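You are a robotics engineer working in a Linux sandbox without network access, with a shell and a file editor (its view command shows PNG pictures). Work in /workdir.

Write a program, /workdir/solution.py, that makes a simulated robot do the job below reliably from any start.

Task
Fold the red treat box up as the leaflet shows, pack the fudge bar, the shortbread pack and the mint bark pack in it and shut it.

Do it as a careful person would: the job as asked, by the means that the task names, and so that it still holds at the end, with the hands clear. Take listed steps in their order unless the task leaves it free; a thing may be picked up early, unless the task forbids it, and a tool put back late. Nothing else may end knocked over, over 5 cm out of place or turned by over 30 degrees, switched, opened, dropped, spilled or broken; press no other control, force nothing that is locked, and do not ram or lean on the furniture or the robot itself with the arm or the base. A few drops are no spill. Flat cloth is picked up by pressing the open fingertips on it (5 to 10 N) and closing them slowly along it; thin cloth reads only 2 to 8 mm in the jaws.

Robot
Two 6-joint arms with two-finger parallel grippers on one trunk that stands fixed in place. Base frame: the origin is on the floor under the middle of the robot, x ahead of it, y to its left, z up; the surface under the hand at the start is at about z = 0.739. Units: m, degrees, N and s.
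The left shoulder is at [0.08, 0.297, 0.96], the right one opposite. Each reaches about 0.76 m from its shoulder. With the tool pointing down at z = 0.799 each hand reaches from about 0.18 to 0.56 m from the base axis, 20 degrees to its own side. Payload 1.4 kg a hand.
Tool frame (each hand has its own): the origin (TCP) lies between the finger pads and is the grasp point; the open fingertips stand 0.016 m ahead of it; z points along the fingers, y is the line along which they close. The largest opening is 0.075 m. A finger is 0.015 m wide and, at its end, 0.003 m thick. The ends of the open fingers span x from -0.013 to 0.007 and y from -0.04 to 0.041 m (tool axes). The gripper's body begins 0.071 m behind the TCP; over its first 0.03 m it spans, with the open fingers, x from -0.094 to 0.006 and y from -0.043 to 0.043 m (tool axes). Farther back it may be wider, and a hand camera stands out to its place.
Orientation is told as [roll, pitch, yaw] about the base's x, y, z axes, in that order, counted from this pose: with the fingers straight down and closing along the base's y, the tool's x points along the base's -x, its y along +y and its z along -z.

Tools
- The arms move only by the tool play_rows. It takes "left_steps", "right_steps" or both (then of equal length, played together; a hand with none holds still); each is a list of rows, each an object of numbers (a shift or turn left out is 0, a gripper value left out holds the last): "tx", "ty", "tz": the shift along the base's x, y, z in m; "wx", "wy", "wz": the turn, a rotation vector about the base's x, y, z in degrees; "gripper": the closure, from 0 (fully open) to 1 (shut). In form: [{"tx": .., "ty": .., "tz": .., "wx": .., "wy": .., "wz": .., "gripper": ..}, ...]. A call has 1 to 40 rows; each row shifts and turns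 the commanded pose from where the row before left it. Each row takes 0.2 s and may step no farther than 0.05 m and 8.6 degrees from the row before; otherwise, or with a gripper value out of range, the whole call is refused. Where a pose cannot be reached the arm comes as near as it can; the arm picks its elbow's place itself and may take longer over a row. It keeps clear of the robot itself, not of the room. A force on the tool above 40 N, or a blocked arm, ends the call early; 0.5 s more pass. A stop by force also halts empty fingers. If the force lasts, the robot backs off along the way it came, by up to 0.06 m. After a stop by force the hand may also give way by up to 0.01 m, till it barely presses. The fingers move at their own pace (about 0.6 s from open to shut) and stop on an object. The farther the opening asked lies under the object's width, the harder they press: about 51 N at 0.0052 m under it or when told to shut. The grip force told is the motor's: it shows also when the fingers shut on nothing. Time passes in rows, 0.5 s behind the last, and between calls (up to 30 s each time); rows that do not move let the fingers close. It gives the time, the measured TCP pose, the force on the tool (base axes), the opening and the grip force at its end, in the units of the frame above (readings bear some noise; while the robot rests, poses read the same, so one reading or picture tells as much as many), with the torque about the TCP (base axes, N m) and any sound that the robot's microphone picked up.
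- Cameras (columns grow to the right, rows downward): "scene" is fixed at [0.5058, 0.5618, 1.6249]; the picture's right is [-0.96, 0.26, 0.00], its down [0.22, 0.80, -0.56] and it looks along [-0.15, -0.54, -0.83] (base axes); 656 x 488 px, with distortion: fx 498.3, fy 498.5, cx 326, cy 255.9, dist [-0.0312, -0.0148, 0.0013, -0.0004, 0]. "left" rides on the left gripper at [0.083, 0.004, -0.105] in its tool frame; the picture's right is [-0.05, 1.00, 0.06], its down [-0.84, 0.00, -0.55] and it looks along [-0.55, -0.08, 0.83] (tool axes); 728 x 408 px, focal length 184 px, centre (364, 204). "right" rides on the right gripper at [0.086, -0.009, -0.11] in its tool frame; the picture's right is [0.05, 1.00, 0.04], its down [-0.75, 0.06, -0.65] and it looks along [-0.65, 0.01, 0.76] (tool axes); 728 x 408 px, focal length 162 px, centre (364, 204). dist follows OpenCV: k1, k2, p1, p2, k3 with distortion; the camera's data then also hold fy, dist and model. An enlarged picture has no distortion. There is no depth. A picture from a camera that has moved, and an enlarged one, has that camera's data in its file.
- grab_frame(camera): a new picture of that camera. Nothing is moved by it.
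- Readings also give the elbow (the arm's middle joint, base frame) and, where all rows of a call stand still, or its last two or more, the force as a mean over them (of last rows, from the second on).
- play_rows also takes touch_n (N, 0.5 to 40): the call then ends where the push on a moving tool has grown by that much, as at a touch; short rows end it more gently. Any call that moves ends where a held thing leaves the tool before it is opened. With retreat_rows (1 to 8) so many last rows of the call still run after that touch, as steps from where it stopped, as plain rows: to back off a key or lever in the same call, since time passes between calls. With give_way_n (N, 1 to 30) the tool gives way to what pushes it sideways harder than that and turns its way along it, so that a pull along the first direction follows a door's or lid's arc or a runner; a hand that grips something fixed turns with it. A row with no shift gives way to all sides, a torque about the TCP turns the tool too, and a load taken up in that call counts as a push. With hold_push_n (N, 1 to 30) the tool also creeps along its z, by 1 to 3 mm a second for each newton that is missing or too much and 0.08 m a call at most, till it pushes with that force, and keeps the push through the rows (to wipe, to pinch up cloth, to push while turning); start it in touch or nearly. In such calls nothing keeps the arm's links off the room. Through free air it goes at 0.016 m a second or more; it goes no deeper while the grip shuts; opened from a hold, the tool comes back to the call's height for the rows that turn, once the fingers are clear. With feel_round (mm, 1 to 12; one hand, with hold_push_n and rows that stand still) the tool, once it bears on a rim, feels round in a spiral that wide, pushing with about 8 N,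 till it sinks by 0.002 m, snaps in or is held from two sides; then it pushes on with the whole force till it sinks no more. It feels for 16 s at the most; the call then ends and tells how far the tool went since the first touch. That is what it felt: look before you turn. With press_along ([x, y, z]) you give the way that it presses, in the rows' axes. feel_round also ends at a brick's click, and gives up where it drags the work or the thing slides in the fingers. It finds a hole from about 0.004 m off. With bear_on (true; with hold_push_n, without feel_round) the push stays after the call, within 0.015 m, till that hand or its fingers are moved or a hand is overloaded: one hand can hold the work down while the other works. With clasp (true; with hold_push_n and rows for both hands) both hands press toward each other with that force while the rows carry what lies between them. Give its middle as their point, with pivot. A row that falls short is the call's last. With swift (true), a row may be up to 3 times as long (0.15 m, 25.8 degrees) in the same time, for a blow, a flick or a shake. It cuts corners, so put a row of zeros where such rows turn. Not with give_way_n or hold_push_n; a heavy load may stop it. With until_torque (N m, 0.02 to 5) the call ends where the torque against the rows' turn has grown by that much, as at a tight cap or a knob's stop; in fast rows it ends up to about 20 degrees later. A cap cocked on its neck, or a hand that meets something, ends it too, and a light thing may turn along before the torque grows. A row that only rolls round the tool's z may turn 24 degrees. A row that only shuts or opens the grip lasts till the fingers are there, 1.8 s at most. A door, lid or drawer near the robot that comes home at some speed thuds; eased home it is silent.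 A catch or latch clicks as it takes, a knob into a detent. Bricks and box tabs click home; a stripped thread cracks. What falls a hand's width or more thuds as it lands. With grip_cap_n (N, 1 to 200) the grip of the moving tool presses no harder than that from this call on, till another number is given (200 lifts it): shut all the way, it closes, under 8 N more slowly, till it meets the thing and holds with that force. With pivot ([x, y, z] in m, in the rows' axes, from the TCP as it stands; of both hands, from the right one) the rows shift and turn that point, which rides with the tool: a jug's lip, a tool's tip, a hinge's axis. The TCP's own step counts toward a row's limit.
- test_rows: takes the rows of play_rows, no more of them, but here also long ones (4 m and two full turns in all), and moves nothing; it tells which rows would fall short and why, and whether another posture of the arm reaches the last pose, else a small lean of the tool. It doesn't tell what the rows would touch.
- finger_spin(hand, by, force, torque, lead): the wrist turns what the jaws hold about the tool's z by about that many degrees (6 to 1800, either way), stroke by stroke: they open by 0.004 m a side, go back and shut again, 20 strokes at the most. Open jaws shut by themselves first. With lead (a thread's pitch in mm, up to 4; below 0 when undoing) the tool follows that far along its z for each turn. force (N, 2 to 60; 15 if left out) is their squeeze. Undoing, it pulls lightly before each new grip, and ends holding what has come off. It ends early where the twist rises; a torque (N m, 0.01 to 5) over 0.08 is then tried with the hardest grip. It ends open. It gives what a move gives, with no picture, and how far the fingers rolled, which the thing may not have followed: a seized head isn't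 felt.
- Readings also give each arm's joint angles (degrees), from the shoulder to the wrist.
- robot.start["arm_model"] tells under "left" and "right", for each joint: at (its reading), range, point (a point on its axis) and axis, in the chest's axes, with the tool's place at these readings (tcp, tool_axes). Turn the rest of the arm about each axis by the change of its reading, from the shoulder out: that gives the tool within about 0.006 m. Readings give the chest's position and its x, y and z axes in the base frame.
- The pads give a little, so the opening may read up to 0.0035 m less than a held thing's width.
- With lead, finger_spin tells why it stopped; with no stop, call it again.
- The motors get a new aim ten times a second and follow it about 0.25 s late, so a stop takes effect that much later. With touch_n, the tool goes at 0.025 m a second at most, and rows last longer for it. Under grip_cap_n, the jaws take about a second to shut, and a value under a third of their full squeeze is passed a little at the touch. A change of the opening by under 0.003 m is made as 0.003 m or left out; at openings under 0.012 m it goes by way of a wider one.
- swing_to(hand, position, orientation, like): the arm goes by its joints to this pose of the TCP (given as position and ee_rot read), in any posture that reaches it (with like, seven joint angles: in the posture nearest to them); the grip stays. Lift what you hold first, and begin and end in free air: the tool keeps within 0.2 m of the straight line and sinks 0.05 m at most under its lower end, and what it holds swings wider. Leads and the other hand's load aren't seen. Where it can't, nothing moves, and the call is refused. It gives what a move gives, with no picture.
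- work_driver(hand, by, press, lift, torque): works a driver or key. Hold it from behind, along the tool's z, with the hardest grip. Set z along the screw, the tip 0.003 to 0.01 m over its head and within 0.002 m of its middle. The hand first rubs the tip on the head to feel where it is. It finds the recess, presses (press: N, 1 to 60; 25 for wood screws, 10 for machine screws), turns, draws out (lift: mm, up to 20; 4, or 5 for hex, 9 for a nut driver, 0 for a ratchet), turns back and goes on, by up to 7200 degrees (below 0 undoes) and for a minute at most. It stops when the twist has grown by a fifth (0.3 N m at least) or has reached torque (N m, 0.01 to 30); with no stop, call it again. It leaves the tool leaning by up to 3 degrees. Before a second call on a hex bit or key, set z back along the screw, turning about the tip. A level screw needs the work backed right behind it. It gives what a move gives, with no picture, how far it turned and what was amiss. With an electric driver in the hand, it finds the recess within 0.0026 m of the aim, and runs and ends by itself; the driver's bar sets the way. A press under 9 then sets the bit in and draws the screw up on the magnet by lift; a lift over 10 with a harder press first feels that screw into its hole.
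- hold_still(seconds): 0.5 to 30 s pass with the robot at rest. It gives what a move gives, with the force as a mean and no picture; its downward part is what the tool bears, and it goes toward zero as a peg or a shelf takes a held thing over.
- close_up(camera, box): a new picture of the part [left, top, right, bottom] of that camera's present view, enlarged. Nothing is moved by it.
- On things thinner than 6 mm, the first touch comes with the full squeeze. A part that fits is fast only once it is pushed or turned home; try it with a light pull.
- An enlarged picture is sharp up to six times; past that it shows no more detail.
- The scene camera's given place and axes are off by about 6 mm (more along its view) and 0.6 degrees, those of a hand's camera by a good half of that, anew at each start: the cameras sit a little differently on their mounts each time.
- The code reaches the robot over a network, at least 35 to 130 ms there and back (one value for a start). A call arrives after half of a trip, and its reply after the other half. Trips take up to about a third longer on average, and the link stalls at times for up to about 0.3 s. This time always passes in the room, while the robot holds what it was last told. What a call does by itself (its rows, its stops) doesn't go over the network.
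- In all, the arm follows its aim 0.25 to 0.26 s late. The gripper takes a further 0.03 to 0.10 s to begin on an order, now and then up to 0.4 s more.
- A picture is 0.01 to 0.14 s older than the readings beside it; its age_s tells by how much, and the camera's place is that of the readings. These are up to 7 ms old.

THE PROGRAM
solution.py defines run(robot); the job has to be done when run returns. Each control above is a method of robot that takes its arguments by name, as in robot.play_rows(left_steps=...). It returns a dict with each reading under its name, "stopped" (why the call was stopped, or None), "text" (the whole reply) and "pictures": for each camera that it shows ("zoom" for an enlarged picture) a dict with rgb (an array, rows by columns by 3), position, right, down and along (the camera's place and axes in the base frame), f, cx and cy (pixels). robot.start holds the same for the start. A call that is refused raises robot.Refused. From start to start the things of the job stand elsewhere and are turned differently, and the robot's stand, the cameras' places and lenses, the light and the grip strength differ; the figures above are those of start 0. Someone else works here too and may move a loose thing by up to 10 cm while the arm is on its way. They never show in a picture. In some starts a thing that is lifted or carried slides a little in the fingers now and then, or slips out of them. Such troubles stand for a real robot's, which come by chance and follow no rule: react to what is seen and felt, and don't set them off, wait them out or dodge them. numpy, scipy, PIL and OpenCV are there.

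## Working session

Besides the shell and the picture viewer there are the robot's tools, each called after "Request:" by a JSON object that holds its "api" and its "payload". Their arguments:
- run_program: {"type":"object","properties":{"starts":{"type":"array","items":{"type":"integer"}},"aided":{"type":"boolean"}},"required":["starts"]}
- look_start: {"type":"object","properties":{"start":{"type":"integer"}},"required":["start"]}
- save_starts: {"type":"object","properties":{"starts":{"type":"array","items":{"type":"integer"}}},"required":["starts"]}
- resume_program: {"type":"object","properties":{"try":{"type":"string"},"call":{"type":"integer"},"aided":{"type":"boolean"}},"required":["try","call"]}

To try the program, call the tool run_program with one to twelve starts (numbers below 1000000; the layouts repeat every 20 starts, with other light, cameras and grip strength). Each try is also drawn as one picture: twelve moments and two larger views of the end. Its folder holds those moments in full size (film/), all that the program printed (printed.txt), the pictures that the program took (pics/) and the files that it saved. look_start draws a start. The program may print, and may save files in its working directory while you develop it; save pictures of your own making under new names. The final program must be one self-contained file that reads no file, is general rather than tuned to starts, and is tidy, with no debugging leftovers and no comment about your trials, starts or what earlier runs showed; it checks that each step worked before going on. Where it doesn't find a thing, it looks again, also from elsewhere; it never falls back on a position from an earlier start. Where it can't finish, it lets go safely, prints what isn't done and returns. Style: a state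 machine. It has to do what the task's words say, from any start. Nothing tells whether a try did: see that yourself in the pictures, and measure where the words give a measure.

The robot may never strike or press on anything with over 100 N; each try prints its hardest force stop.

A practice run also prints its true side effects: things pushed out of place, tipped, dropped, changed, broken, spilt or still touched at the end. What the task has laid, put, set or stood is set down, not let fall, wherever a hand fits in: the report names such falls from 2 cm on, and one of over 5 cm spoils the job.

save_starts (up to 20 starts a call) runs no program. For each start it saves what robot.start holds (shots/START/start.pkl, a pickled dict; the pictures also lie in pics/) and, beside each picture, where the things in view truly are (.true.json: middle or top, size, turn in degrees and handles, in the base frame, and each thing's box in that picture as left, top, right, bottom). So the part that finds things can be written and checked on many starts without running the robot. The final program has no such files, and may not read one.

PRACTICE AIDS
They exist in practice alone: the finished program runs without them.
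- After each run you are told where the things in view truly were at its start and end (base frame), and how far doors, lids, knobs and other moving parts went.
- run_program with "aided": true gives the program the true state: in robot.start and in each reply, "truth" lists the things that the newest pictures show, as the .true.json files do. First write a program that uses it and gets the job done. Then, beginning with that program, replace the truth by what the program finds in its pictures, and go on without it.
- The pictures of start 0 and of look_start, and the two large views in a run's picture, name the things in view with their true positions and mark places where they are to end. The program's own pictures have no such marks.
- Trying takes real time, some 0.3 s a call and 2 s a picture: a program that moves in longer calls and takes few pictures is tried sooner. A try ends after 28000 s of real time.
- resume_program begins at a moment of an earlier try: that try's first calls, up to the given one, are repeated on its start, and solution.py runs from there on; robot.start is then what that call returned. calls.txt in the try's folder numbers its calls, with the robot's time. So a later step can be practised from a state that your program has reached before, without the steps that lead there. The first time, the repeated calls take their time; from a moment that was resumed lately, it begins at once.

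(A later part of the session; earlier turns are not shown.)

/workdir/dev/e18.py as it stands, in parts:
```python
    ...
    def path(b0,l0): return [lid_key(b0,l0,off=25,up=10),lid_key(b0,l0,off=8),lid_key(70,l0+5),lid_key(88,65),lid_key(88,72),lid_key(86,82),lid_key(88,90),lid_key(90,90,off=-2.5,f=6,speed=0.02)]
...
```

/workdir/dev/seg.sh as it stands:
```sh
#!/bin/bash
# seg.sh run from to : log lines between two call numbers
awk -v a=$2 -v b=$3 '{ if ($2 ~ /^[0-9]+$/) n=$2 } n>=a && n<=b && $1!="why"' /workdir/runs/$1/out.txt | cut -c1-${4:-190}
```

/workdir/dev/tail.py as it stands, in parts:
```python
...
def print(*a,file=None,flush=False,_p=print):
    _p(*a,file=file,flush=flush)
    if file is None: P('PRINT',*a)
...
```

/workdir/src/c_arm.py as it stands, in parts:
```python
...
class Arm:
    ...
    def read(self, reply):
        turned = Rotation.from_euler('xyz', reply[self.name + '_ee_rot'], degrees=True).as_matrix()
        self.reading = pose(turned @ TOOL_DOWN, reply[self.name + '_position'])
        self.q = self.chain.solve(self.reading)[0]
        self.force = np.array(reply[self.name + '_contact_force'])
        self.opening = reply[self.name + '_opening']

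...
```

View /workdir/runs/093_start49/film.png

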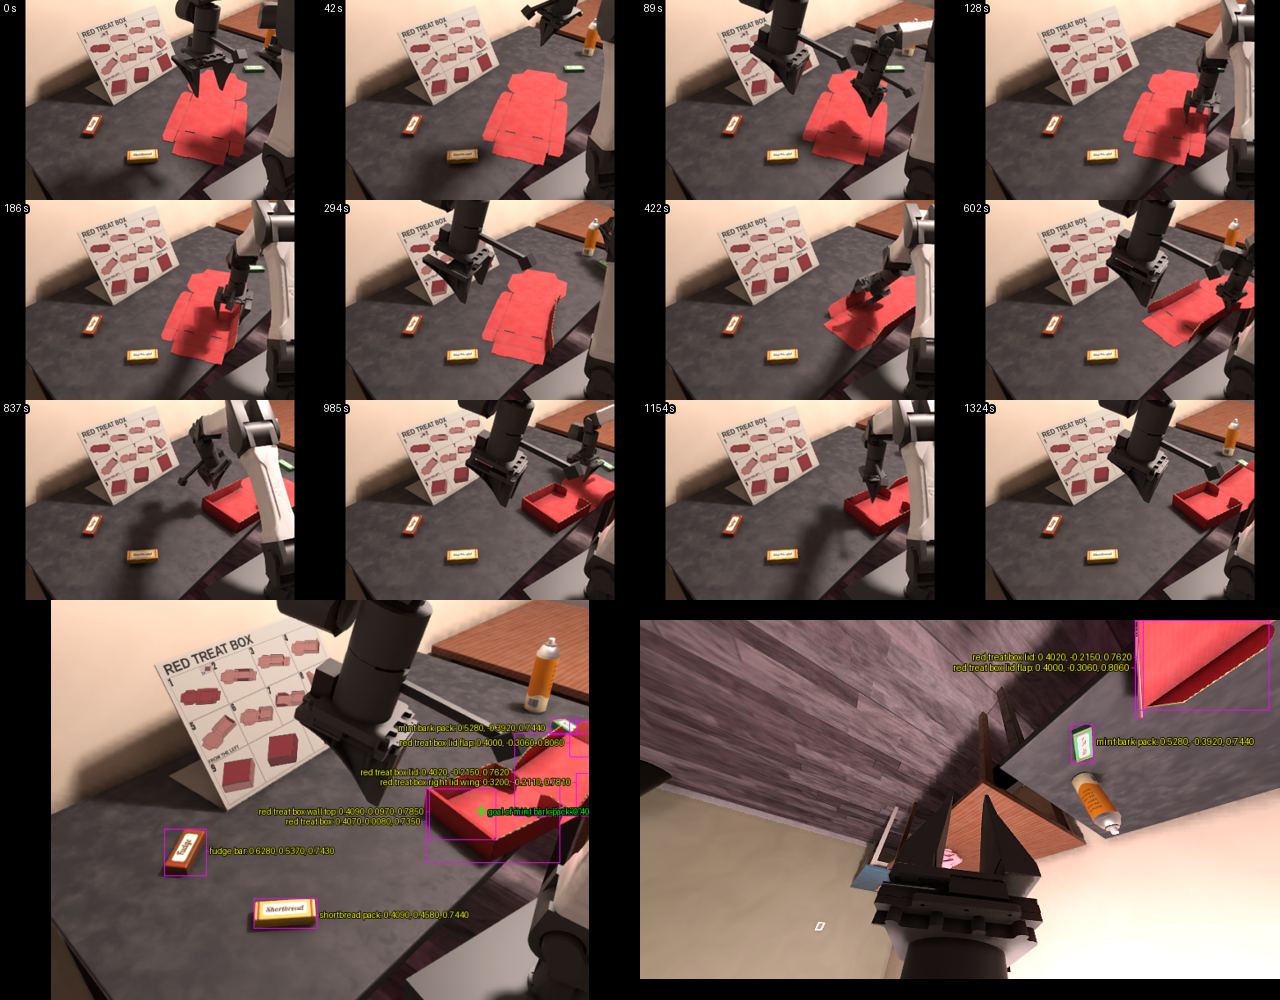

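```bash
cd /workdir && cat > dev/lifts.py <<'E'
import glob,re,os
for d in sorted(glob.glob('/workdir/runs/0[789]*')):
    f=d+'/out.txt'
    if not os.path.exists(f): continue
    L=open(f).read().split('\n')
    st={}
    for i,l in enumerate(L):
        if l.startswith('do'):
            for k,v in re.findall(r'([a-z]+[+-]?)=(-?\d+)',l): st[k]=int(v)
        if l.startswith('look'):
            for k,a,v in re.findall(r'([a-z]+[+-]?)~(-?\d+)/(-?\d+)',l): st[k]=int(v)
        if l.startswith('ACT') and 'Lift' in l:
            print(os.path.basename(d),{k:st.get(k) for k in ('be+','be-','side+','side-')})
            for m in L[i+6:i+9]:
                print('    ',m[:170])
E
python3 dev/lifts.py; ls runs | tail -30
```

```text
076_start1 {'be+': 88, 'be-': 87, 'side+': 90, 'side-': 88}
     do 567 R(84 147 157) e(2 -2 -7) F(5 6 -7) o3/15
     do 568 R(84 249 77) e(2 -3 1) F(1 -1 5) o3/16 lid=5
     do 569 R(80 252 124) e(-2 -1 -2) F(0 0 -3) o24/0 lid=-1
077_start19 {'be+': 83, 'be-': 85, 'side+': 89, 'side-': 90}
     do 609 L(-83 150 159) e(-1 1 -5) F(-4 6 -5) o3/16 lid=4
     do 610 L(-83 251 77) e(0 -2 2) F(-1 -1 4) o3/15
     do 611 L(-81 253 124) e(1 0 -1) F(-1 -1 -4) o26/0 lid=-1
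077_start8 {'be+': 83, 'be-': 86, 'side+': 90, 'side-': 90}
     do 586 L(-83 150 156) e(-1 0 -8) F(-1 3 -7) o3/20 lid=3
     do 587 L(-84 248 78) e(-2 -5 2) F(0 -1 5) o3/20 lid=7
     do 588 L(-81 252 123) e(1 -1 -2) F(-1 0 -4) o24/0 lid=-1
081_start0 {'be+': 87, 'be-': 83, 'side+': 89, 'side-': 90}
     do 537 R(84 150 159) e(1 1 -5) F(5 7 -5) o3/15 lid=5
     do 538 R(83 251 78) e(1 -1 2) F(1 -2 4) o3/15
     do 539 R(80 253 124) e(-3 0 -1) F(0 -1 -2) o27/0 lid=-1
081_start3 {'be+': 88, 'be-': 83, 'side+': 90, 'side-': 90}
     do 593 R(83 150 158) e(0 0 -6) F(5 7 -5) o3/14 lid=4
     do 594 R(82 250 77) e(0 -2 1) F(1 -2 5) o3/15
     do 595 R(81 251 125) e(-1 -1 0) F(0 0 -3) o23/0 lid=-1
081_start5 {'be+': 85, 'be-': 85, 'side+': 88, 'side-': 89}
     do 577 L(-83 149 157) e(-1 -1 -7) F(-4 7 -6) o3/16 lid=4
     do 578 L(-82 250 77) e(0 -3 2) F(-1 -2 5) o3/15
     do 579 L(-81 252 124) e(1 0 -2) F(0 -1 -4) o25/0 lid=-1
081_start7 {'be+': 82, 'be-': 86, 'side+': 88, 'side-': 89}
     do 584 L(-83 148 157) e(-1 -2 -7) F(-5 7 -6) o3/11 lid=5
     do 585 L(-83 250 77) e(0 -2 1) F(0 -1 4) o3/12
     do 586 L(-80 251 123) e(2 -1 -2) F(-2 -1 -4) o24/0 lid=-1
086_start10 {'be+': 84, 'be-': 85, 'side+': 90, 'side-': 87}
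     do 554 R(84 150 157) e(1 0 -7) F(5 8 -6) o3/16 be+=87 lid=4
     do 555 R(82 250 76) e(0 -2 1) F(1 -1 6) o3/16 be+=84
     do 556 R(81 253 124) e(-1 0 -2) F(2 0 -3) o25/0 lid=-1
086_start13 {'be+': 81, 'be-': 86, 'side+': 90, 'side-': 89}
     do 589 L(-83 152 157) e(-1 2 -7) F(-3 9 -6) o3/16 lid=3
     do 590 L(-82 249 78) e(0 -3 2) F(-1 -2 4) o3/16 lid=6
     do 591 L(-80 252 124) e(3 -1 -2) F(-1 0 -4) o23/0 lid=-1
086_start2 {'be+': 85, 'be-': 84, 'side+': 90, 'side-': 88}
     do 564 R(83 151 158) e(1 2 -7) F(5 8 -5) o3/15 lid=3
     do 565 R(82 249 78) e(0 -3 2) F(1 -1 5) o3/16 lid=6
     do 566 R(83 253 124) e(1 0 -1) F(2 0 -4) o22/0 lid=-1
086_start4 {'be+': 87, 'be-': 82, 'side+': 90, 'side-': 89}
     do 555 R(83 152 158) e(1 2 -7) F(5 8 -6) o3/16 lid=3 wing+=90 be-=87
     do 556 R(82 250 78) e(0 -3 2) F(1 -1 4) o3/16 lid=6 be-=82
     do 557 R(81 251 123) e(-1 -1 -2) F(1 -2 -4) o24/0 lid=-1
086_start6 {'be+': 87, 'be-': 84, 'side+': 89, 'side-': 89}
     ACT 572 t989 Lift:_ R(82 252 133)z(0 0 -100)x(0 100 0)-2 L(0 -52 2)z(0 0 -100)x(100 0 0)-0
     look 576 sl 0.92 (367 85 176) 0s
     do 577 L(2 -53 0) e(2 -1 -2) F(-1 2 21) B(373 80 175)
086_start6 {'be+': 87, 'be-': 84, 'side+': 89, 'side-': 89}
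     do 586 R(83 156 156) e(1 6 -8) F(4 10 -7) o2/27 tilt1
     do 587 R(82 246 79) e(0 -7 3) F(2 0 5) o3/28 wing+=90 lid=10
     do 588 R(79 252 124) e(-3 0 -2) F(0 0 -2) o22/0 wing+=87 lid=-2
086_start9 {'be+': 86, 'be-': 82, 'side+': 89, 'side-': 87}
     do 655 R(82 156 159) e(0 6 -5) F(5 8 -4) o3/14 lid=4
     do 656 R(83 252 78) e(1 0 2) F(0 -1 5) o3/16 lid=6
     do 657 R(81 252 124) e(-1 -1 -2) F(0 -1 -3) o23/0 lid=-1
088_start11 {'be+': 85, 'be-': 87, 'side+': 87, 'side-': 90}
     do 588 L(-84 151 157) e(-2 1 -7) F(-4 7 -6) o3/17 wing-=89
     do 589 L(-83 250 77) e(-1 -2 1) F(-1 -1 5) o3/18 lid=6
     do 590 L(-80 251 124) e(2 -1 -2) F(-1 0 -4) o24/0 lid=-1
088_start12 {'be+': 82, 'be-': 83, 'side+': 90, 'side-': 90}
     do 554 L(-85 150 158) e(-3 1 -6) F(-5 8 -5) o3/15 lid=4 be-=87
     do 555 L(-83 250 78) e(-1 -3 2) F(-1 -1 4) o3/15 be-=83
     do 556 L(-80 253 123) e(2 1 -3) F(0 0 -4) o23/0 lid=-1
088_start14 {'be+': 82, 'be-': 80, 'side+': 90, 'side-': 90}
     do 562 R(84 149 158) e(2 0 -6) F(4 8 -6) o3/15 lid=3 be+=87
     do 563 R(82 250 78) e(0 -3 2) F(0 -1 4) o3/16 be+=82
     do 564 R(82 251 124) e(0 -1 -2) F(1 0 -3) o26/0 lid=-1
088_start15 {'be+': 82, 'be-': 86, 'side+': 90, 'side-': 89}
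     do 621 L(-84 149 159) e(-2 -1 -5) F(-6 6 -6) o3/16 lid=4
     do 622 L(-83 251 76) e(-1 -1 1) F(-1 -1 4) o3/17
     do 623 L(-81 251 124) e(1 -1 -2) F(0 -1 -3) o23/0 lid=-1
088_start16 {'be+': 83, 'be-': 81, 'side+': 88, 'side-': 91}
     do 584 R(84 151 158) e(2 1 -6) F(5 7 -6) o3/16 be+=87 lid=2
     do 585 R(83 250 77) e(1 -2 1) F(1 -2 5) o3/16 be+=83 lid=6
     do 586 R(80 251 125) e(-2 -1 -1) F(1 -2 -4) o24/0 lid=-1
088_start17 {'be+': 83, 'be-': 83, 'side+': 88, 'side-': 90}
     do 552 R(84 151 158) e(1 1 -6) F(3 6 -6) o3/15 lid=3 be+=87
     do 553 R(83 249 76) e(1 -3 1) F(2 0 5) o3/15 lid=6 be+=83
     do 554 R(81 249 124) e(-1 -3 -2) F(1 -2 -5) o24/0 lid=-1
088_start18 {'be+': 88, 'be-': 83, 'side+': 90, 'side-': 87}
     do 619 R(85 150 158) e(3 1 -6) F(5 7 -4) o3/16 lid=4
     do 620 R(83 250 79) e(0 -3 3) F(0 0 5) o3/16
     do 621 R(81 252 123) e(-1 0 -2) F(1 0 -4) o24/0 lid=-1
093_start48 {'be+': 81, 'be-': 86, 'side+': 87, 'side-': 90}
     do 598 L(-84 150 158) e(-2 0 -7) F(-6 3 -6) o3/17 lid=4 be+=87
     do 599 L(-85 250 76) e(-3 -2 0) F(0 -1 4) o3/17 wing-=90 be+=81
     do 600 L(-79 252 124) e(3 0 -2) F(0 0 -4) o24/0 wing-=88 lid=-1
093_start49 {'be+': 85, 'be-': 77, 'side+': 89, 'side-': 90}
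     do 648 R(83 160 157) e(1 10 -7) F(5 9 -5) o3/15 B(403 56 -180) tilt5 lid=41
     do 649 R(83 244 76) e(1 -9 1) F(1 -1 5) o3/16 B(403 55 -180) lid=25
     do 650 R(83 250 123) e(1 -2 -2) F(2 -1 -4) o23/0 lid=13
093_start63 {'be+': 83, 'be-': 79, 'side+': 90, 'side-': 89}
     do 751 R(84 150 156) e(1 1 -8) F(4 9 -6) o3/15 B(397 69 -180) tilt4 lid=39 top=87 inner=92
     do 752 R(83 248 77) e(0 -4 1) F(1 -2 3) o3/15 B(397 69 -180) lid=17
     do 753 R(81 253 123) e(-1 0 -3) F(0 -1 -3) o25/0 lid=12
093_start68 {'be+': 86, 'be-': 87, 'side+': 89, 'side-': 90}
     do 648 L(-83 147 157) e(-1 -3 -7) F(-6 4 -7) o3/16 lid=3
     do 649 L(-83 250 78) e(-1 -2 2) F(-1 -1 4) o3/16
     do 650 L(-80 253 124) e(2 0 -2) F(-1 -1 -3) o22/0 lid=-1
086_start2
086_start4
086_start6
086_start9
087_start2
088_start11
088_start12
088_start14
088_start15
088_start16
088_start17
088_start18
089_start47
089_start50
090_start15
091_start40
091_start41
091_start42
091_start43
091_start44
091_start45
091_start46
091_start48
091_start49
091_start59
092_start49
093_start48
093_start49
093_start63
093_start68
```

```bash
cd /workdir && cat src/b_box.py | sed -n 1,151p; dev/seg.sh 093_start49 432 490 200
```

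```text
# ---- The box ----

# The blank in its own frame, in mm: u across, v from the front wall to the lid, w up.
HALF_CARD = 1.5


def mirrored(outline):
    return [(-u, v) for u, v in reversed(outline)]


def symmetric(half):
    return half + mirrored(half)


def build_panels():
    """name: (parent, a point on the crease, the crease's axis, anticlockwise outline)"""
    east, west = (1, 0, 0), (-1, 0, 0)
    panels = {
        'base': (None, None, None, symmetric([(86.5, -91.6), (86.5, 91.6)])),
        'front': ('base', (0, -91.6), west, symmetric([(88, -140.5), (88, -96), (86.5, -91.6)])),
        'top': ('front', (0, -140.5), west, symmetric([(84.5, -147.5), (84.5, -140.5)])),
        'inner': ('top', (0, -147.5), west, symmetric(
            [(29.5, -194.2), (33, -197.2), (63.5, -197.2), (67, -194.2), (81, -194.2), (84.5, -147.5)])),
        'back': ('base', (0, 91.6), east, symmetric([(86.5, 91.6), (86.5, 140.7)])),
        'lid': ('back', (0, 140.7), east, symmetric([(82.2, 140.7), (82.2, 313.8)])),
        'flap': ('lid', (0, 313.8), east, symmetric([(77, 313.8), (65.5, 354)])),
    }
    right = {
        'side': ('base', (86.5, 0), (0, -1, 0),
                 [(86.5, -88.3), (135.6, -88.3), (135.6, 88.3), (86.5, 88.3)]),
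        'front ear': ('side', (0, -88.3), west,
                      [(90, -147.2), (123.8, -147.2), (133.7, -127.7), (133.7, -88.3), (90, -88.3)]),
        'back ear': ('side', (0, 88.3), east,
                     [(90, 88.3), (133.7, 88.3), (133.7, 124.8), (123.8, 144.3), (90, 144.3)]),
        'wing': ('lid', (82.2, 0), (0, -1, 0),
                 [(82.2, 147), (90, 149), (98, 153.7), (106.5, 163), (115, 176), (122.8, 191.5),
                  (122.8, 290.5), (82.2, 306.5)]),
    }
    for name, (parent, (u, v), axis, outline) in right.items():
        panels[name + '+'] = (parent + '+' * (parent == 'side'), (u, v), axis, outline)
        panels[name + '-'] = (parent + '-' * (parent == 'side'), (-u, v), (axis[0], -axis[1], 0),
                              mirrored(outline))
    return panels


PANELS = build_panels()
CREASES = list(PANELS)[1:]


def lineage(name):
    """A panel and the panels that it hangs on."""
    return [name] + lineage(PANELS[name][0]) if name else []


def panel_poses(angles):
    """Pose of each panel in the box frame (m) for the given crease angles (degrees)."""
    poses = {}
    for name, (parent, point, axis, _) in PANELS.items():
        poses[name] = np.eye(4) if parent is None else \
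            poses[parent] @ about(np.r_[point, 0] * MM, axis, angles.get(name, 0.0))
    return poses


def build_surfaces(spacing=5.0):
    """Each panel's bounding planes and which of them show bare card; points and tangents along its outline."""
    slabs, rim = {}, []
    for index, (name, panel) in enumerate(PANELS.items()):
        outline = np.array(panel[3])
        corners = np.sort(cv2.convexHull(outline.astype(np.float32), returnPoints=False).ravel())
        planes, bare = [(0, 0, 1, HALF_CARD * MM), (0, 0, -1, HALF_CARD * MM)], [False, False]
        for i, j in zip(corners, np.roll(corners, -1)):
            a, b = outline[i], outline[j]
            tangent = unit(b - a)
            normal = np.array([tangent[1], -tangent[0]])
            planes.append((*normal, 0, normal @ a * MM))
            outward = normal * np.sign(a)
            bare.append(outward[0] > 0.5 if name[-1] in '+-' else name in ('flap', 'inner') and outward[1] > 0.9)
            count = int(np.linalg.norm(b - a) / spacing) if (j - i) % len(outline) == 1 else 0
            rim += [(index, *(a + (b - a) * (n + 0.5) / count) * MM, 0, *tangent, 0) for n in range(count)]
        slabs[name] = np.array(planes), np.array(bare)
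    rim = np.array(rim)
    return slabs, rim[:, 0].astype(int), rim[:, 1:4], rim[:, 4:]


SLABS, RIM_PANEL, RIM_POINT, RIM_TANGENT = build_surfaces()
RIM_MOVED_BY = np.array([[crease in lineage(name) for crease in CREASES] for name in PANELS])[RIM_PANEL]


def moved_by(creases):
    """Which of the outline's points move with any of the creases."""
    return RIM_MOVED_BY[:, [CREASES.index(name) for name in creases]].any(axis=1)


def panel_frames(box, angles):
    return box @ np.array(list(panel_poses(angles).values()))


def rim_points(frames):
    return (frames[RIM_PANEL, :3, :3] @ RIM_POINT[..., None])[..., 0] + frames[RIM_PANEL, :3, 3]


def cast(frames, origin, rays):
    """For rays from one point: 1 where they meet red card first, 0 where a bare edge or nothing."""
    flat = rays.reshape(-1, 3).T.astype(np.float32)
    nearness, red = np.zeros((2, flat.shape[1]), np.float32)
    for T, (planes, bare) in zip(frames, SLABS.values()):
        normals = planes[:, :3] @ T[:3, :3].T
        depth = planes[:, 3] - normals @ (origin - T[:3, 3])
        crossings = (normals / depth[:, None]).astype(np.float32) @ flat
        entry = crossings[depth < 0].min(axis=0, initial=np.inf)
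        hit = entry > np.maximum(crossings[depth > 0].max(axis=0), nearness)
        nearness[hit] = entry[hit]
        red[hit] = (crossings[(depth < 0) & bare].min(axis=0, initial=np.inf) > entry)[hit]
    return red.reshape(rays.shape[:-1])


# ---- Pictures ----

class View:
    """A picture with its camera; the pose has x right, y down and z along the view."""

    def __init__(self, picture):
        axes = np.array([picture['right'], picture['down'], picture['along']]).T
        self.told = pose(Rotation.from_matrix(axes).as_matrix(), picture['position'])
        self.pose = self.told.copy()
        self.focal = np.array([picture['f'], picture.get('fy', picture['f'])])
        self.centre = np.array([picture['cx'], picture['cy']]) - 0.5
        self.rgb = picture['rgb']
        self.size = np.array(self.rgb.shape[1::-1])
        if 'dist' in picture:
            matrix = np.r_[np.c_[np.diag(self.focal), self.centre], [[0, 0, 1]]]
            self.rgb = cv2.undistort(self.rgb, matrix, np.array(picture['dist'], float))

    def project(self, points):
        local = (np.asarray(points, float) - self.pose[:3, 3]) @ self.pose[:3, :3]
        return local[..., :2] / np.maximum(local[..., 2:], 1e-5) * self.focal + self.centre

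    def rays(self, pixels):
        flat = (pixels - self.centre) / self.focal
        return unit(flat @ self.pose[:3, :2].T + self.pose[:3, 2])

    def inside(self, pixels, margin=2):
        return ((pixels >= margin) & (pixels <= self.size - 1 - margin)).all(axis=-1)


def sample(image, pixels):
    grid = np.clip(pixels, -1e4, 1e4).astype(np.float32).reshape(len(pixels), -1, 2)
    values = cv2.remap(image, grid, None, cv2.INTER_LINEAR, borderMode=cv2.BORDER_REPLICATE)
    return values.reshape(pixels.shape[:-1] + image.shape[2:])
look 436 sl 0.77 0.78 0.78 0.19 (407 55 -175) front~96/89 1s
MARK 436 Ear:be+
ACT 436 t785 Ear:be+ R(52 109 72)z(0 -59 -81)x(71 -57 42)-1 L(88 -40 24)z(0 26 -97)x(0 -97 -26)-0
look 442 sl 0.86 (407 55 -175) 0s
do 445 L(86 -39 25) e(-2 1 1) F(2 -1 -2) o27/0
do 446 L(86 -40 25) e(-1 0 1) F(0 1 1) o2/57 B(421 50 -176) tilt3
do 447 L(87 -39 23) e(0 1 -1) F(-2 2 15) o2/58 tilt3
look 451 sr 0.75 0.74 0.73 0.20 (408 52 -175) 1s
do 452 R(72 56 23) e(7 1 -3) F(-8 1 -4) tilt3 be+=165
do 453 R(53 109 67) e(1 0 -5) F(1 0 -3) tilt3 be+=85
look 459 sr 0.94 (408 55 -175) be+~86/85 0s
MARK 459 Ear:be-
ACT 459 t826 Ear:be- R(-51 109 71)z(-51 -29 -81)x(50 -87 0)-1 L(-88 -40 24)z(0 50 -87)x(0 -87 -50)-2
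look 465 sl 0.90 (408 55 -175) 0s
do 468 L(-87 -40 23) e(1 0 -1) F(-9 3 -3) o30/0 B(421 50 -176)
do 469 L(-87 -40 22) e(0 0 -2) F(-7 2 0) o2/57 B(422 50 -176) tilt1
do 470 L(-87 -40 19) e(0 0 -5) F(-4 1 16) o2/57 tilt1
look 474 sr 0.77 0.77 0.76 0.27 (410 55 -176) 1s
do 475 R(-67 54 30) e(-3 -1 4) F(8 6 3) tilt1 be-=151
do 476 R(-51 108 68) e(1 0 -3) F(2 -1 -4) tilt1 be-=77
look 482 sr 0.88 (409 56 -176) be-~73/77* 0s
look 486 sr 0.95 (408 56 -176) be-~77/77 0s
MARK 486 Fold:wing+
ACT 486 t879 Fold:wing+ R(54 218 2)z(0 0 -100)x(0 -100 0)-0
look 490 sr 0.92 (409 56 -176) 0s
```

```bash
cd /workdir && cat > dev/ears.py <<'E'
import glob,re,os
for d in sorted(glob.glob('/workdir/runs/0[89]*')):
    f=d+'/out.txt'
    if not os.path.exists(f): continue
    L=open(f).read().split('\n')
    for i,l in enumerate(L):
        m=re.match(r'ACT \d+ t\d+ Ear:(be.) .\([^)]*\)(z\([^)]*\)x\([^)]*\))',l)
        if m:
            n=m.group(1)
            seg=L[i+1:i+12]
            do=[s for s in seg if s.startswith('do') and n+'=' in s]
            lk=[re.search(re.escape(n)+r'~\S+',s).group(0) for s in seg[6:] if s.startswith('look') and n+'~' in s]
            big=[s for s in do if int(re.search(re.escape(n)+r'=(-?\d+)',s).group(1))>120]
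            if big: print(os.path.basename(d)[4:],m.group(2),re.sub(r'B\(.*?\)','',big[0][7:])[:70],lk[:2])
E
python3 dev/ears.py; cat src/h_bench.py
```

```text
start0 z(0 -59 -81)x(26 -78 57) R(72 54 24) e(7 0 -3) F(-6 0 -4) tilt3 be+=166 ['be+~87/87']
start0 z(-51 -29 -81)x(66 -73 -15) R(-69 55 30) e(-4 1 4) F(7 5 2) tilt1 be-=162 ['be-~84/83']
start3 z(0 -59 -81)x(71 -57 42) R(72 56 24) e(8 1 -2) F(-7 1 -4) tilt2 be+=171 ['be+~88/88']
start3 z(-20 -35 -91)x(29 -91 29) R(-69 53 30) e(-6 -2 4) F(9 3 2) tilt2 be-=161 ['be-~82/83']
start5 z(60 -35 -72)x(-64 -74 -18) L(68 54 31) e(5 -1 5) F(-6 5 4) tilt2 be+=165 ['be+~85/85']
start5 z(0 -59 -81)x(-50 -70 51) L(-73 55 25) e(-8 1 -2) F(6 0 -5) tilt2 be-=165 ['be-~85/85', 'be-~90/85']
start7 z(29 -51 -81)x(-33 -85 42) L(68 54 30) e(4 -1 4) F(-7 4 4) tilt2 be+=160 ['be+~82/82']
start7 z(0 -59 -81)x(-50 -70 51) L(-72 55 24) e(-8 0 -3) F(6 0 -4) tilt1 be-=167 ['be-~86/86']
start10 z(20 -35 -91)x(67 -63 39) R(71 55 25) e(6 0 -1) F(-8 -3 -3) tilt2 be+=164 ['be+~84/84']
start10 z(-51 -29 -81)x(66 -73 -15) R(-69 54 30) e(-5 -1 4) F(7 6 3) tilt1 be-=166 ['be-~85/85']
start13 z(51 -29 -81)x(-30 -94 15) L(69 53 33) e(5 -2 6) F(-6 5 3) tilt1 be+=159 ['be+~81/81']
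start13 z(-29 -51 -81)x(-61 -55 57) L(-73 55 24) e(-9 0 -3) F(6 -3 -3) tilt2 be-=167 ['be-~87/86']
start2 z(29 -51 -81)x(61 -55 57) R(71 56 23) e(7 1 -3) F(-8 -1 -4) tilt2 be+=164 ['be+~86/85']
start2 z(-51 -29 -81)x(66 -73 -15) R(-68 55 30) e(-4 0 4) F(7 5 3) tilt2 be-=163 ['be-~83/84']
start4 z(0 -59 -81)x(50 -70 51) R(72 56 25) e(8 1 -1) F(-6 -1 -4) tilt2 be+=169 ['be+~86/87']
start4 z(-29 -51 -81)x(33 -85 42) R(-68 55 30) e(-4 0 4) F(7 4 3) tilt2 be-=159 ['be-~82/82']
start6 z(0 -59 -81)x(50 -70 51) R(72 55 26) e(8 0 0) F(-5 -2 -2) tilt2 be+=168 ['be+~84/87']
start6 z(-51 -29 -81)x(50 -87 0) R(-69 52 31) e(-6 -3 6) F(5 5 3) tilt1 be-=163 ['be-~83/84']
start9 z(0 -69 -72)x(100 0 0) R(71 54 26) e(6 0 -1) F(-7 -2 -5) tilt3 be+=166 ['be+~96/86*', 'be+~87/86']
start9 z(-35 -20 -91)x(50 -87 0) R(-69 56 30) e(-6 1 4) F(9 6 2) tilt1 be-=160 ['be-~83/82']
start11 z(60 -35 -72)x(-74 -57 -35) L(69 53 34) e(5 -2 7) F(-6 5 3) tilt2 be+=166 ['be+~85/85']
start11 z(0 -41 -91)x(-26 -88 39) L(-72 55 24) e(-8 0 -3) F(6 0 -3) tilt1 be-=168 ['be-~85/87']
start12 z(60 -35 -72)x(-50 -87 0) L(68 54 33) e(4 -1 6) F(-6 5 4) tilt1 be+=160 ['be+~82/82']
start12 z(-20 -35 -91)x(-46 -79 41) L(-71 56 23) e(-7 1 -4) F(6 -1 -3) tilt3 be-=161 ['be-~83/83']
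start14 z(0 -69 -72)x(87 -36 35) R(70 56 25) e(6 1 -2) F(-7 0 -4) tilt3 be+=159 ['be+~82/82']
start14 z(-51 -29 -81)x(66 -73 -15) R(-69 52 30) e(-5 -2 4) F(6 5 2) tilt1 be-=157 ['be-~81/80']
start15 z(35 -20 -91)x(-50 -87 0) L(69 54 30) e(4 0 4) F(-8 5 3) tilt2 be+=161 ['be+~82/82']
start15 z(-20 -35 -91)x(-83 -44 35) L(-72 55 26) e(-7 0 -1) F(4 0 -2) tilt2 be-=165 ['be-~86/86']
start16 z(0 -59 -81)x(26 -78 57) R(72 56 25) e(7 1 -2) F(-6 1 -5) tilt2 be+=160 ['be+~83/83']
start16 z(-51 -29 -81)x(30 -94 15) R(-68 54 29) e(-5 -1 4) F(6 4 3) tilt3 be-=158 ['be-~82/81']
start17 z(0 -59 -81)x(26 -78 57) R(72 56 24) e(7 1 -2) F(-5 0 -4) tilt2 be+=161 ['be+~84/83']
start17 z(0 -59 -81)x(0 -81 59) R(-69 55 31) e(-5 0 4) F(8 3 3) be-=162 ['be-~83/83']
start18 z(0 -69 -72)x(87 -36 35) R(72 58 25) e(8 3 -2) F(-6 1 -4) tilt2 be+=169 ['be+~90/88']
start18 z(0 -69 -72)x(-50 62 -60) R(-68 52 28) e(-4 -3 2) F(8 3 1) tilt1 be-=162 ['be-~108/83*', 'be-~84/83']
start48 z(35 -20 -91)x(-50 -87 0) L(68 55 28) e(4 0 1) F(-9 1 2) tilt2 be+=159 ['be+~82/81']
start48 z(0 -59 -81)x(-100 0 0) L(-71 52 24) e(-8 -3 -2) F(8 1 -2) tilt2 be-=165 ['be-~88/86']
start49 z(0 -59 -81)x(71 -57 42) R(72 56 23) e(7 1 -3) F(-8 1 -4) tilt3 be+=165 ['be+~86/85']
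start49 z(-51 -29 -81)x(50 -87 0) R(-67 54 30) e(-3 -1 4) F(8 6 3) tilt1 be-=151 ['be-~73/77*', 'be-~77/77']
start63 z(35 -60 -72)x(57 -47 67) R(71 55 24) e(7 1 -2) F(-7 -1 -4) tilt2 be+=164 ['be+~86/85']
start63 z(-60 -35 -72)x(50 -87 0) R(-67 56 31) e(-4 1 5) F(5 5 3) tilt1 be-=152 ['be-~79/79']
start68 z(0 -69 -72)x(0 72 -69) L(67 54 29) e(3 -1 3) F(-11 2 2) tilt2 be+=166 ['be+~88/86']
start68 z(0 -41 -91)x(-87 -46 20) L(-72 54 23) e(-9 -1 -3) F(7 0 -3) tilt2 be-=168 ['be-~84/87']


# ---- The bench ----

def polar(arm, radius, azimuth, height):
    """Points round an arm's shoulder axis; the azimuth grows toward the arm's own side."""
    angle = np.radians(azimuth) * arm.chain.side
    x, y = arm.chain.root[0] + radius * np.cos(angle), arm.chain.root[1] + radius * np.sin(angle)
    return np.stack(np.broadcast_arrays(x, y, height), axis=-1)


class Bench:
    """The robot at its table: what is known of the things, and the moves and looks that all steps share."""

    def __init__(self, robot):
        self.robot = robot
        self.rig = Rig(robot)
        self.arms = self.rig.arms
        self.planner = Planner(self.arms)
        self.tracker = Tracker(self.arms, 0.74)
        self.overview = View(robot.start['pictures']['scene'])
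        self.room = Room(self.level, 0.17)
        self.packs = {}
        self.stowed = []
        self.parked = set()
        self.carried = {}

    @property
    def level(self):
        return self.tracker.box[2, 3] - HALF_CARD * MM

    @property
    def scene(self):
        return Scene(self.tracker.box, self.tracker.angles, self.packs, self.room)

    def shoot(self, camera, points=None):
        """A new picture; of the scene camera, an enlarged one of the given points."""
        if camera in self.arms:
            reply = self.robot.grab_frame(camera=camera)
        else:
            low, high = np.zeros(2), self.overview.size
            if points is not None:
                pixels = self.overview.project(points)
                half = min((np.ptp(pixels, axis=0) / high).max() / 2 + 0.04, 0.5) * high
                middle = np.clip((pixels.min(axis=0) + pixels.max(axis=0)) / 2, half, high - half)
                low, high = middle - half, middle + half
            reply = self.robot.close_up(camera=camera, box=[round(float(edge)) for edge in (*low, *high)])
        return Sight(camera, reply['pictures'][camera if camera in self.arms else 'zoom'], self.tracker)

    def look(self, hands, doubts=(), whole=False, **options):
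        """Fits the box to new pictures from the scene camera and from the given hands."""
        sights = [self.shoot('scene', None if whole else rim_points(self.tracker.frames()))]
        sights += [self.shoot(hand) for hand in hands]
        return self.tracker.observe(sights, doubts, **options), sights

    def inspect(self, hand, doubts=()):
        """Looks at the box, from other places if need be, till its place and the first doubt are settled."""
        wanted = doubts[0] if doubts else ()
        for attempt in range(4):
            if attempt:
                rim = rim_points(self.tracker.frames())
                self.travel(hand, self.viewpoint(hand, np.r_[rim[::40], rim[moved_by(wanted)][::4]]))
            fit, _ = self.look([hand], doubts, whole=attempt > 1, lost=attempt > 2)
            if fit and all(fit.shows(crease) for crease in wanted):
                return
        raise Trouble('the box cannot be made out')

    def survey(self):
        """Finds the blank, the packs and what else is on the table, and gauges both arms on the blank."""
        sights = [Sight(camera, picture, self.tracker) for camera, picture in self.robot.start['pictures'].items()]
        known = self.tracker.observe(sights, lost=True)
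        kept = sights if known else []
        hands = sorted(HANDS, key=lambda hand: -self.arms[hand].reading[1, 3] * self.arms[hand].chain.side)
        for azimuth, radius, roll in ((62, 0.32, -50), (25, 0.36, 40), (-8, 0.36, 70), (-20, 0.36, -60)):
            for hand in hands:
                self.travel(hand, self.lookout(hand, azimuth, radius, roll), 0.0)
            fit, sights = self.look(HANDS, whole=True, lost=not known, drift=0.0005)
            if fit:
                known, kept = fit, kept + sights
        if not known:
            raise Trouble('the blank is nowhere to be seen')
        kept = [sight for sight in kept if sight.adapted]
        for name in PACK_HUES:
            self.note_pack(name, kept, apply(self.tracker.box, [0, 0.075, 0]), 0.66, 0.004)
        self.room = map_room(kept, self.scene)
        self.kept = kept  # DEV
        for hand in HANDS:
            self.park(OTHER[hand])
            for _ in range(6):
                self.travel(hand, self.viewpoint(hand, rim_points(self.tracker.frames())[::20], gauging=True))
                self.look([hand], drift=0.0005)

    def note_pack(self, name, sights, near, reach, cell=0.002):
        place, match = find_pack(name, sights, np.r_[near[:2], self.level], reach, cell)
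        self.match = match  # DEV
        found = match > (0.3 if math.dist(place[:2, 3], near[:2]) < 0.03 else 0.5)
        if found:
            self.packs[name] = place
        return found

    def spot_pack(self, name, hand, near, reach=0.14):
        """Looks for a pack near a place, from where the hand is."""
        ground = plane_grid(np.r_[near[:2], self.level], 10, 0.018).reshape(-1, 3)
        sights = [self.shoot('scene', ground), self.shoot(hand)]
        for sight in sights:
            pixels = sight.project(ground)
            plain = sight.evidence(pixels) < -0.5
            if plain.sum() > 20:
                sight.table = commonest(sample(sight.rgb, pixels)[plain].astype(float))
        return self.note_pack(name, sights, near, reach)

    def seek_pack(self, name):
        """Looks for a pack all over the table."""
        self.packs.pop(name, None)
        for azimuth, roll in ((45, -40), (5, 40), (62, 30), (-20, -60)):
            for hand in HANDS:
                with suppress(Trouble):
                    self.travel(hand, self.lookout(hand, azimuth, 0.35, roll))
            _, sights = self.look(HANDS, whole=True)
            if self.note_pack(name, sights, apply(self.tracker.box, [0, 0.075, 0]), 0.75, 0.004):
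                self.room = self.room.without(self.packs[name])
                return
        raise Trouble(f'the {name} is nowhere to be seen')

    def viewpoint(self, hand, points, gauging=False):
        """Joint angles from which a hand's camera sees the points; for gauging, where the arm is least known."""
        arm, random, count = self.arms[hand], self.planner.random, 5000
        low, high = [0.22, -85, self.level + 0.07], [0.58, 50, self.level + 0.22]
        places = polar(arm, *random.uniform(low, high, (count, 3)).T)
        remote = KDTree(rim_points(self.tracker.frames())[:, :2]).query(places[:, :2])[0]
        tips = pose(random.choice(ANY_WAY, count), places)[remote < places[:, 2] - self.level]
        q, room = arm.joints_for(tips)
        q, cameras = q[room > 0.12], tips[room > 0.12] @ pose(None, [0, 0, -TIP]) @ arm.mount
        x, y, z = np.moveaxis(apply(inverse(cameras), points), -1, 0)
        ways = points - cameras[:, None, :3, 3]
        seen = (np.abs(x) < 1.6 * z) & (y > -z) & (y < 0.3 * z) & ~behind_trunk(cameras[:, None, :3, 3], ways)
        worth = (seen * np.minimum(0.25 / np.linalg.norm(ways, axis=-1), 1) ** (1 if gauging else 2)).mean(axis=1)
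        q = q[np.argsort(-worth)[:len(q) // 3 if gauging else 60]]
        q = q[self.planner.clearances(self.scene, hand, q, arm.jaws).min(axis=-1) > 0.03]
        if not len(q):
            raise Trouble(f'the {hand} hand has nowhere to look from')
        return q[self.tracker.tip_spread(hand, q).argmax() if gauging else random.integers(min(len(q), 10))]

    def lookout(self, hand, azimuth, radius=0.32, roll=0):
        """Joint angles that hold a hand above all that stands on the table."""
        arm = self.arms[hand]
        side = arm.chain.side
        attitude = turn(UP, azimuth * side) @ turn([0, 1, 0], -15) @ turn(UP, roll * side) @ TOOL_DOWN
        q = arm.joints_for(pose(attitude, polar(arm, radius, azimuth, self.level + 0.3)))[0]
        return np.clip(q, arm.chain.low + 0.06, arm.chain.high - 0.06)

    def travel(self, hand, q, opening=None):
        opening = self.arms[hand].jaws if opening is None else opening
        self.parked.discard(hand)
        self.rig.swing(hand, self.planner.route(self.scene, hand, q, opening), opening)

    def park(self, hand):
        """Takes a hand up and aside, to where it hides least of the box from the scene camera."""
        if hand not in self.parked:
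            arm, origin = self.arms[hand], self.overview.pose[:3, 3]
            rays = unit(rim_points(self.tracker.frames())[::8] - origin)
            places = np.array([self.lookout(hand, azimuth, radius)
                               for azimuth in (48, 32, 64, 80) for radius in (0.3, 0.22)])
            hidden = [blocked(origin, rays, *body_spheres(arm, q, arm.jaws)).sum() // 5 for q in places]
            tight = np.maximum(0.04 - self.planner.clearances(self.scene, hand, places, arm.jaws).min(axis=-1), 0)
            self.travel(hand, places[np.argmin(hidden + tight / MM)])
            self.parked.add(hand)

    def reach(self, part):
        stop = part.role.keys[0].stop(self.tracker.box, part.attitude)
        q, room = self.arms[part.hand].joints_for(stop.pose)
        if room < 0:
            raise Trouble(f'the {part.hand} hand cannot reach its place')
        self.travel(part.hand, q, stop.opening)

    def approach(self, part):
        """Takes a hand to its first key, and makes sure from there that the box still lies as planned."""
        self.reach(part)
        before = self.tracker.box
        fit, _ = self.look([part.hand])
        if not fit:
            self.inspect(part.hand)
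        moved = gap(before, self.tracker.box)
        if np.linalg.norm(moved[:3]) + 0.2 * abs(moved[5]) > 0.02:
            raise Trouble('the box has been moved')
        if not fit:
            self.reach(part)

    def do(self, part, *keys, settle=0, **options):
        self.rig.move({part.hand: [key.stop(self.tracker.box, part.attitude) for key in keys]}, **options)
        self.rig.settle(part.hand, tries=settle)

    def do_together(self, *pairs, **options):
        self.rig.move({part.hand: [key.stop(self.tracker.box, part.attitude)] for part, key in pairs}, **options)

    def let_go(self, hand):
        """Ends a hand's push, opens its jaws and draws it back along its fingers."""
        arm = self.arms[hand]
        T, opening = arm.tip_pose(arm.aim), min(max(arm.opening + 0.008, 0.03), FULL_OPENING)
        with suppress(Trouble):
            self.rig.move({hand: [Stop(T, arm.jaws), Stop(T, opening)]}, grip_cap_n=200)
        with suppress(Trouble):
            self.rig.move({hand: [Stop(T @ pose(None, [0, 0, -0.06]), opening)]})

    def withdraw(self, hand):
        """Frees a hand from whatever it was at; a pack that it still holds goes back to where it lay."""
        arm, origin = self.arms[hand], self.carried.pop(hand, None)
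        if origin is not None and arm.opening > 0.015:
            over = [pose(None, UP * (self.level + 0.1 - T[2, 3])) @ T for T in (arm.tip_pose(), origin)]
            with suppress(Trouble):
                self.rig.move({hand: [Stop(over[0], 0.0)]})
                self.travel(hand, arm.joints_for(over[1])[0], 0.0)
                self.rig.move({hand: [Stop(pose(None, UP * 0.004) @ origin, 0.0, speed=0.04)]})
        if hand not in self.parked:
            self.let_go(hand)
```

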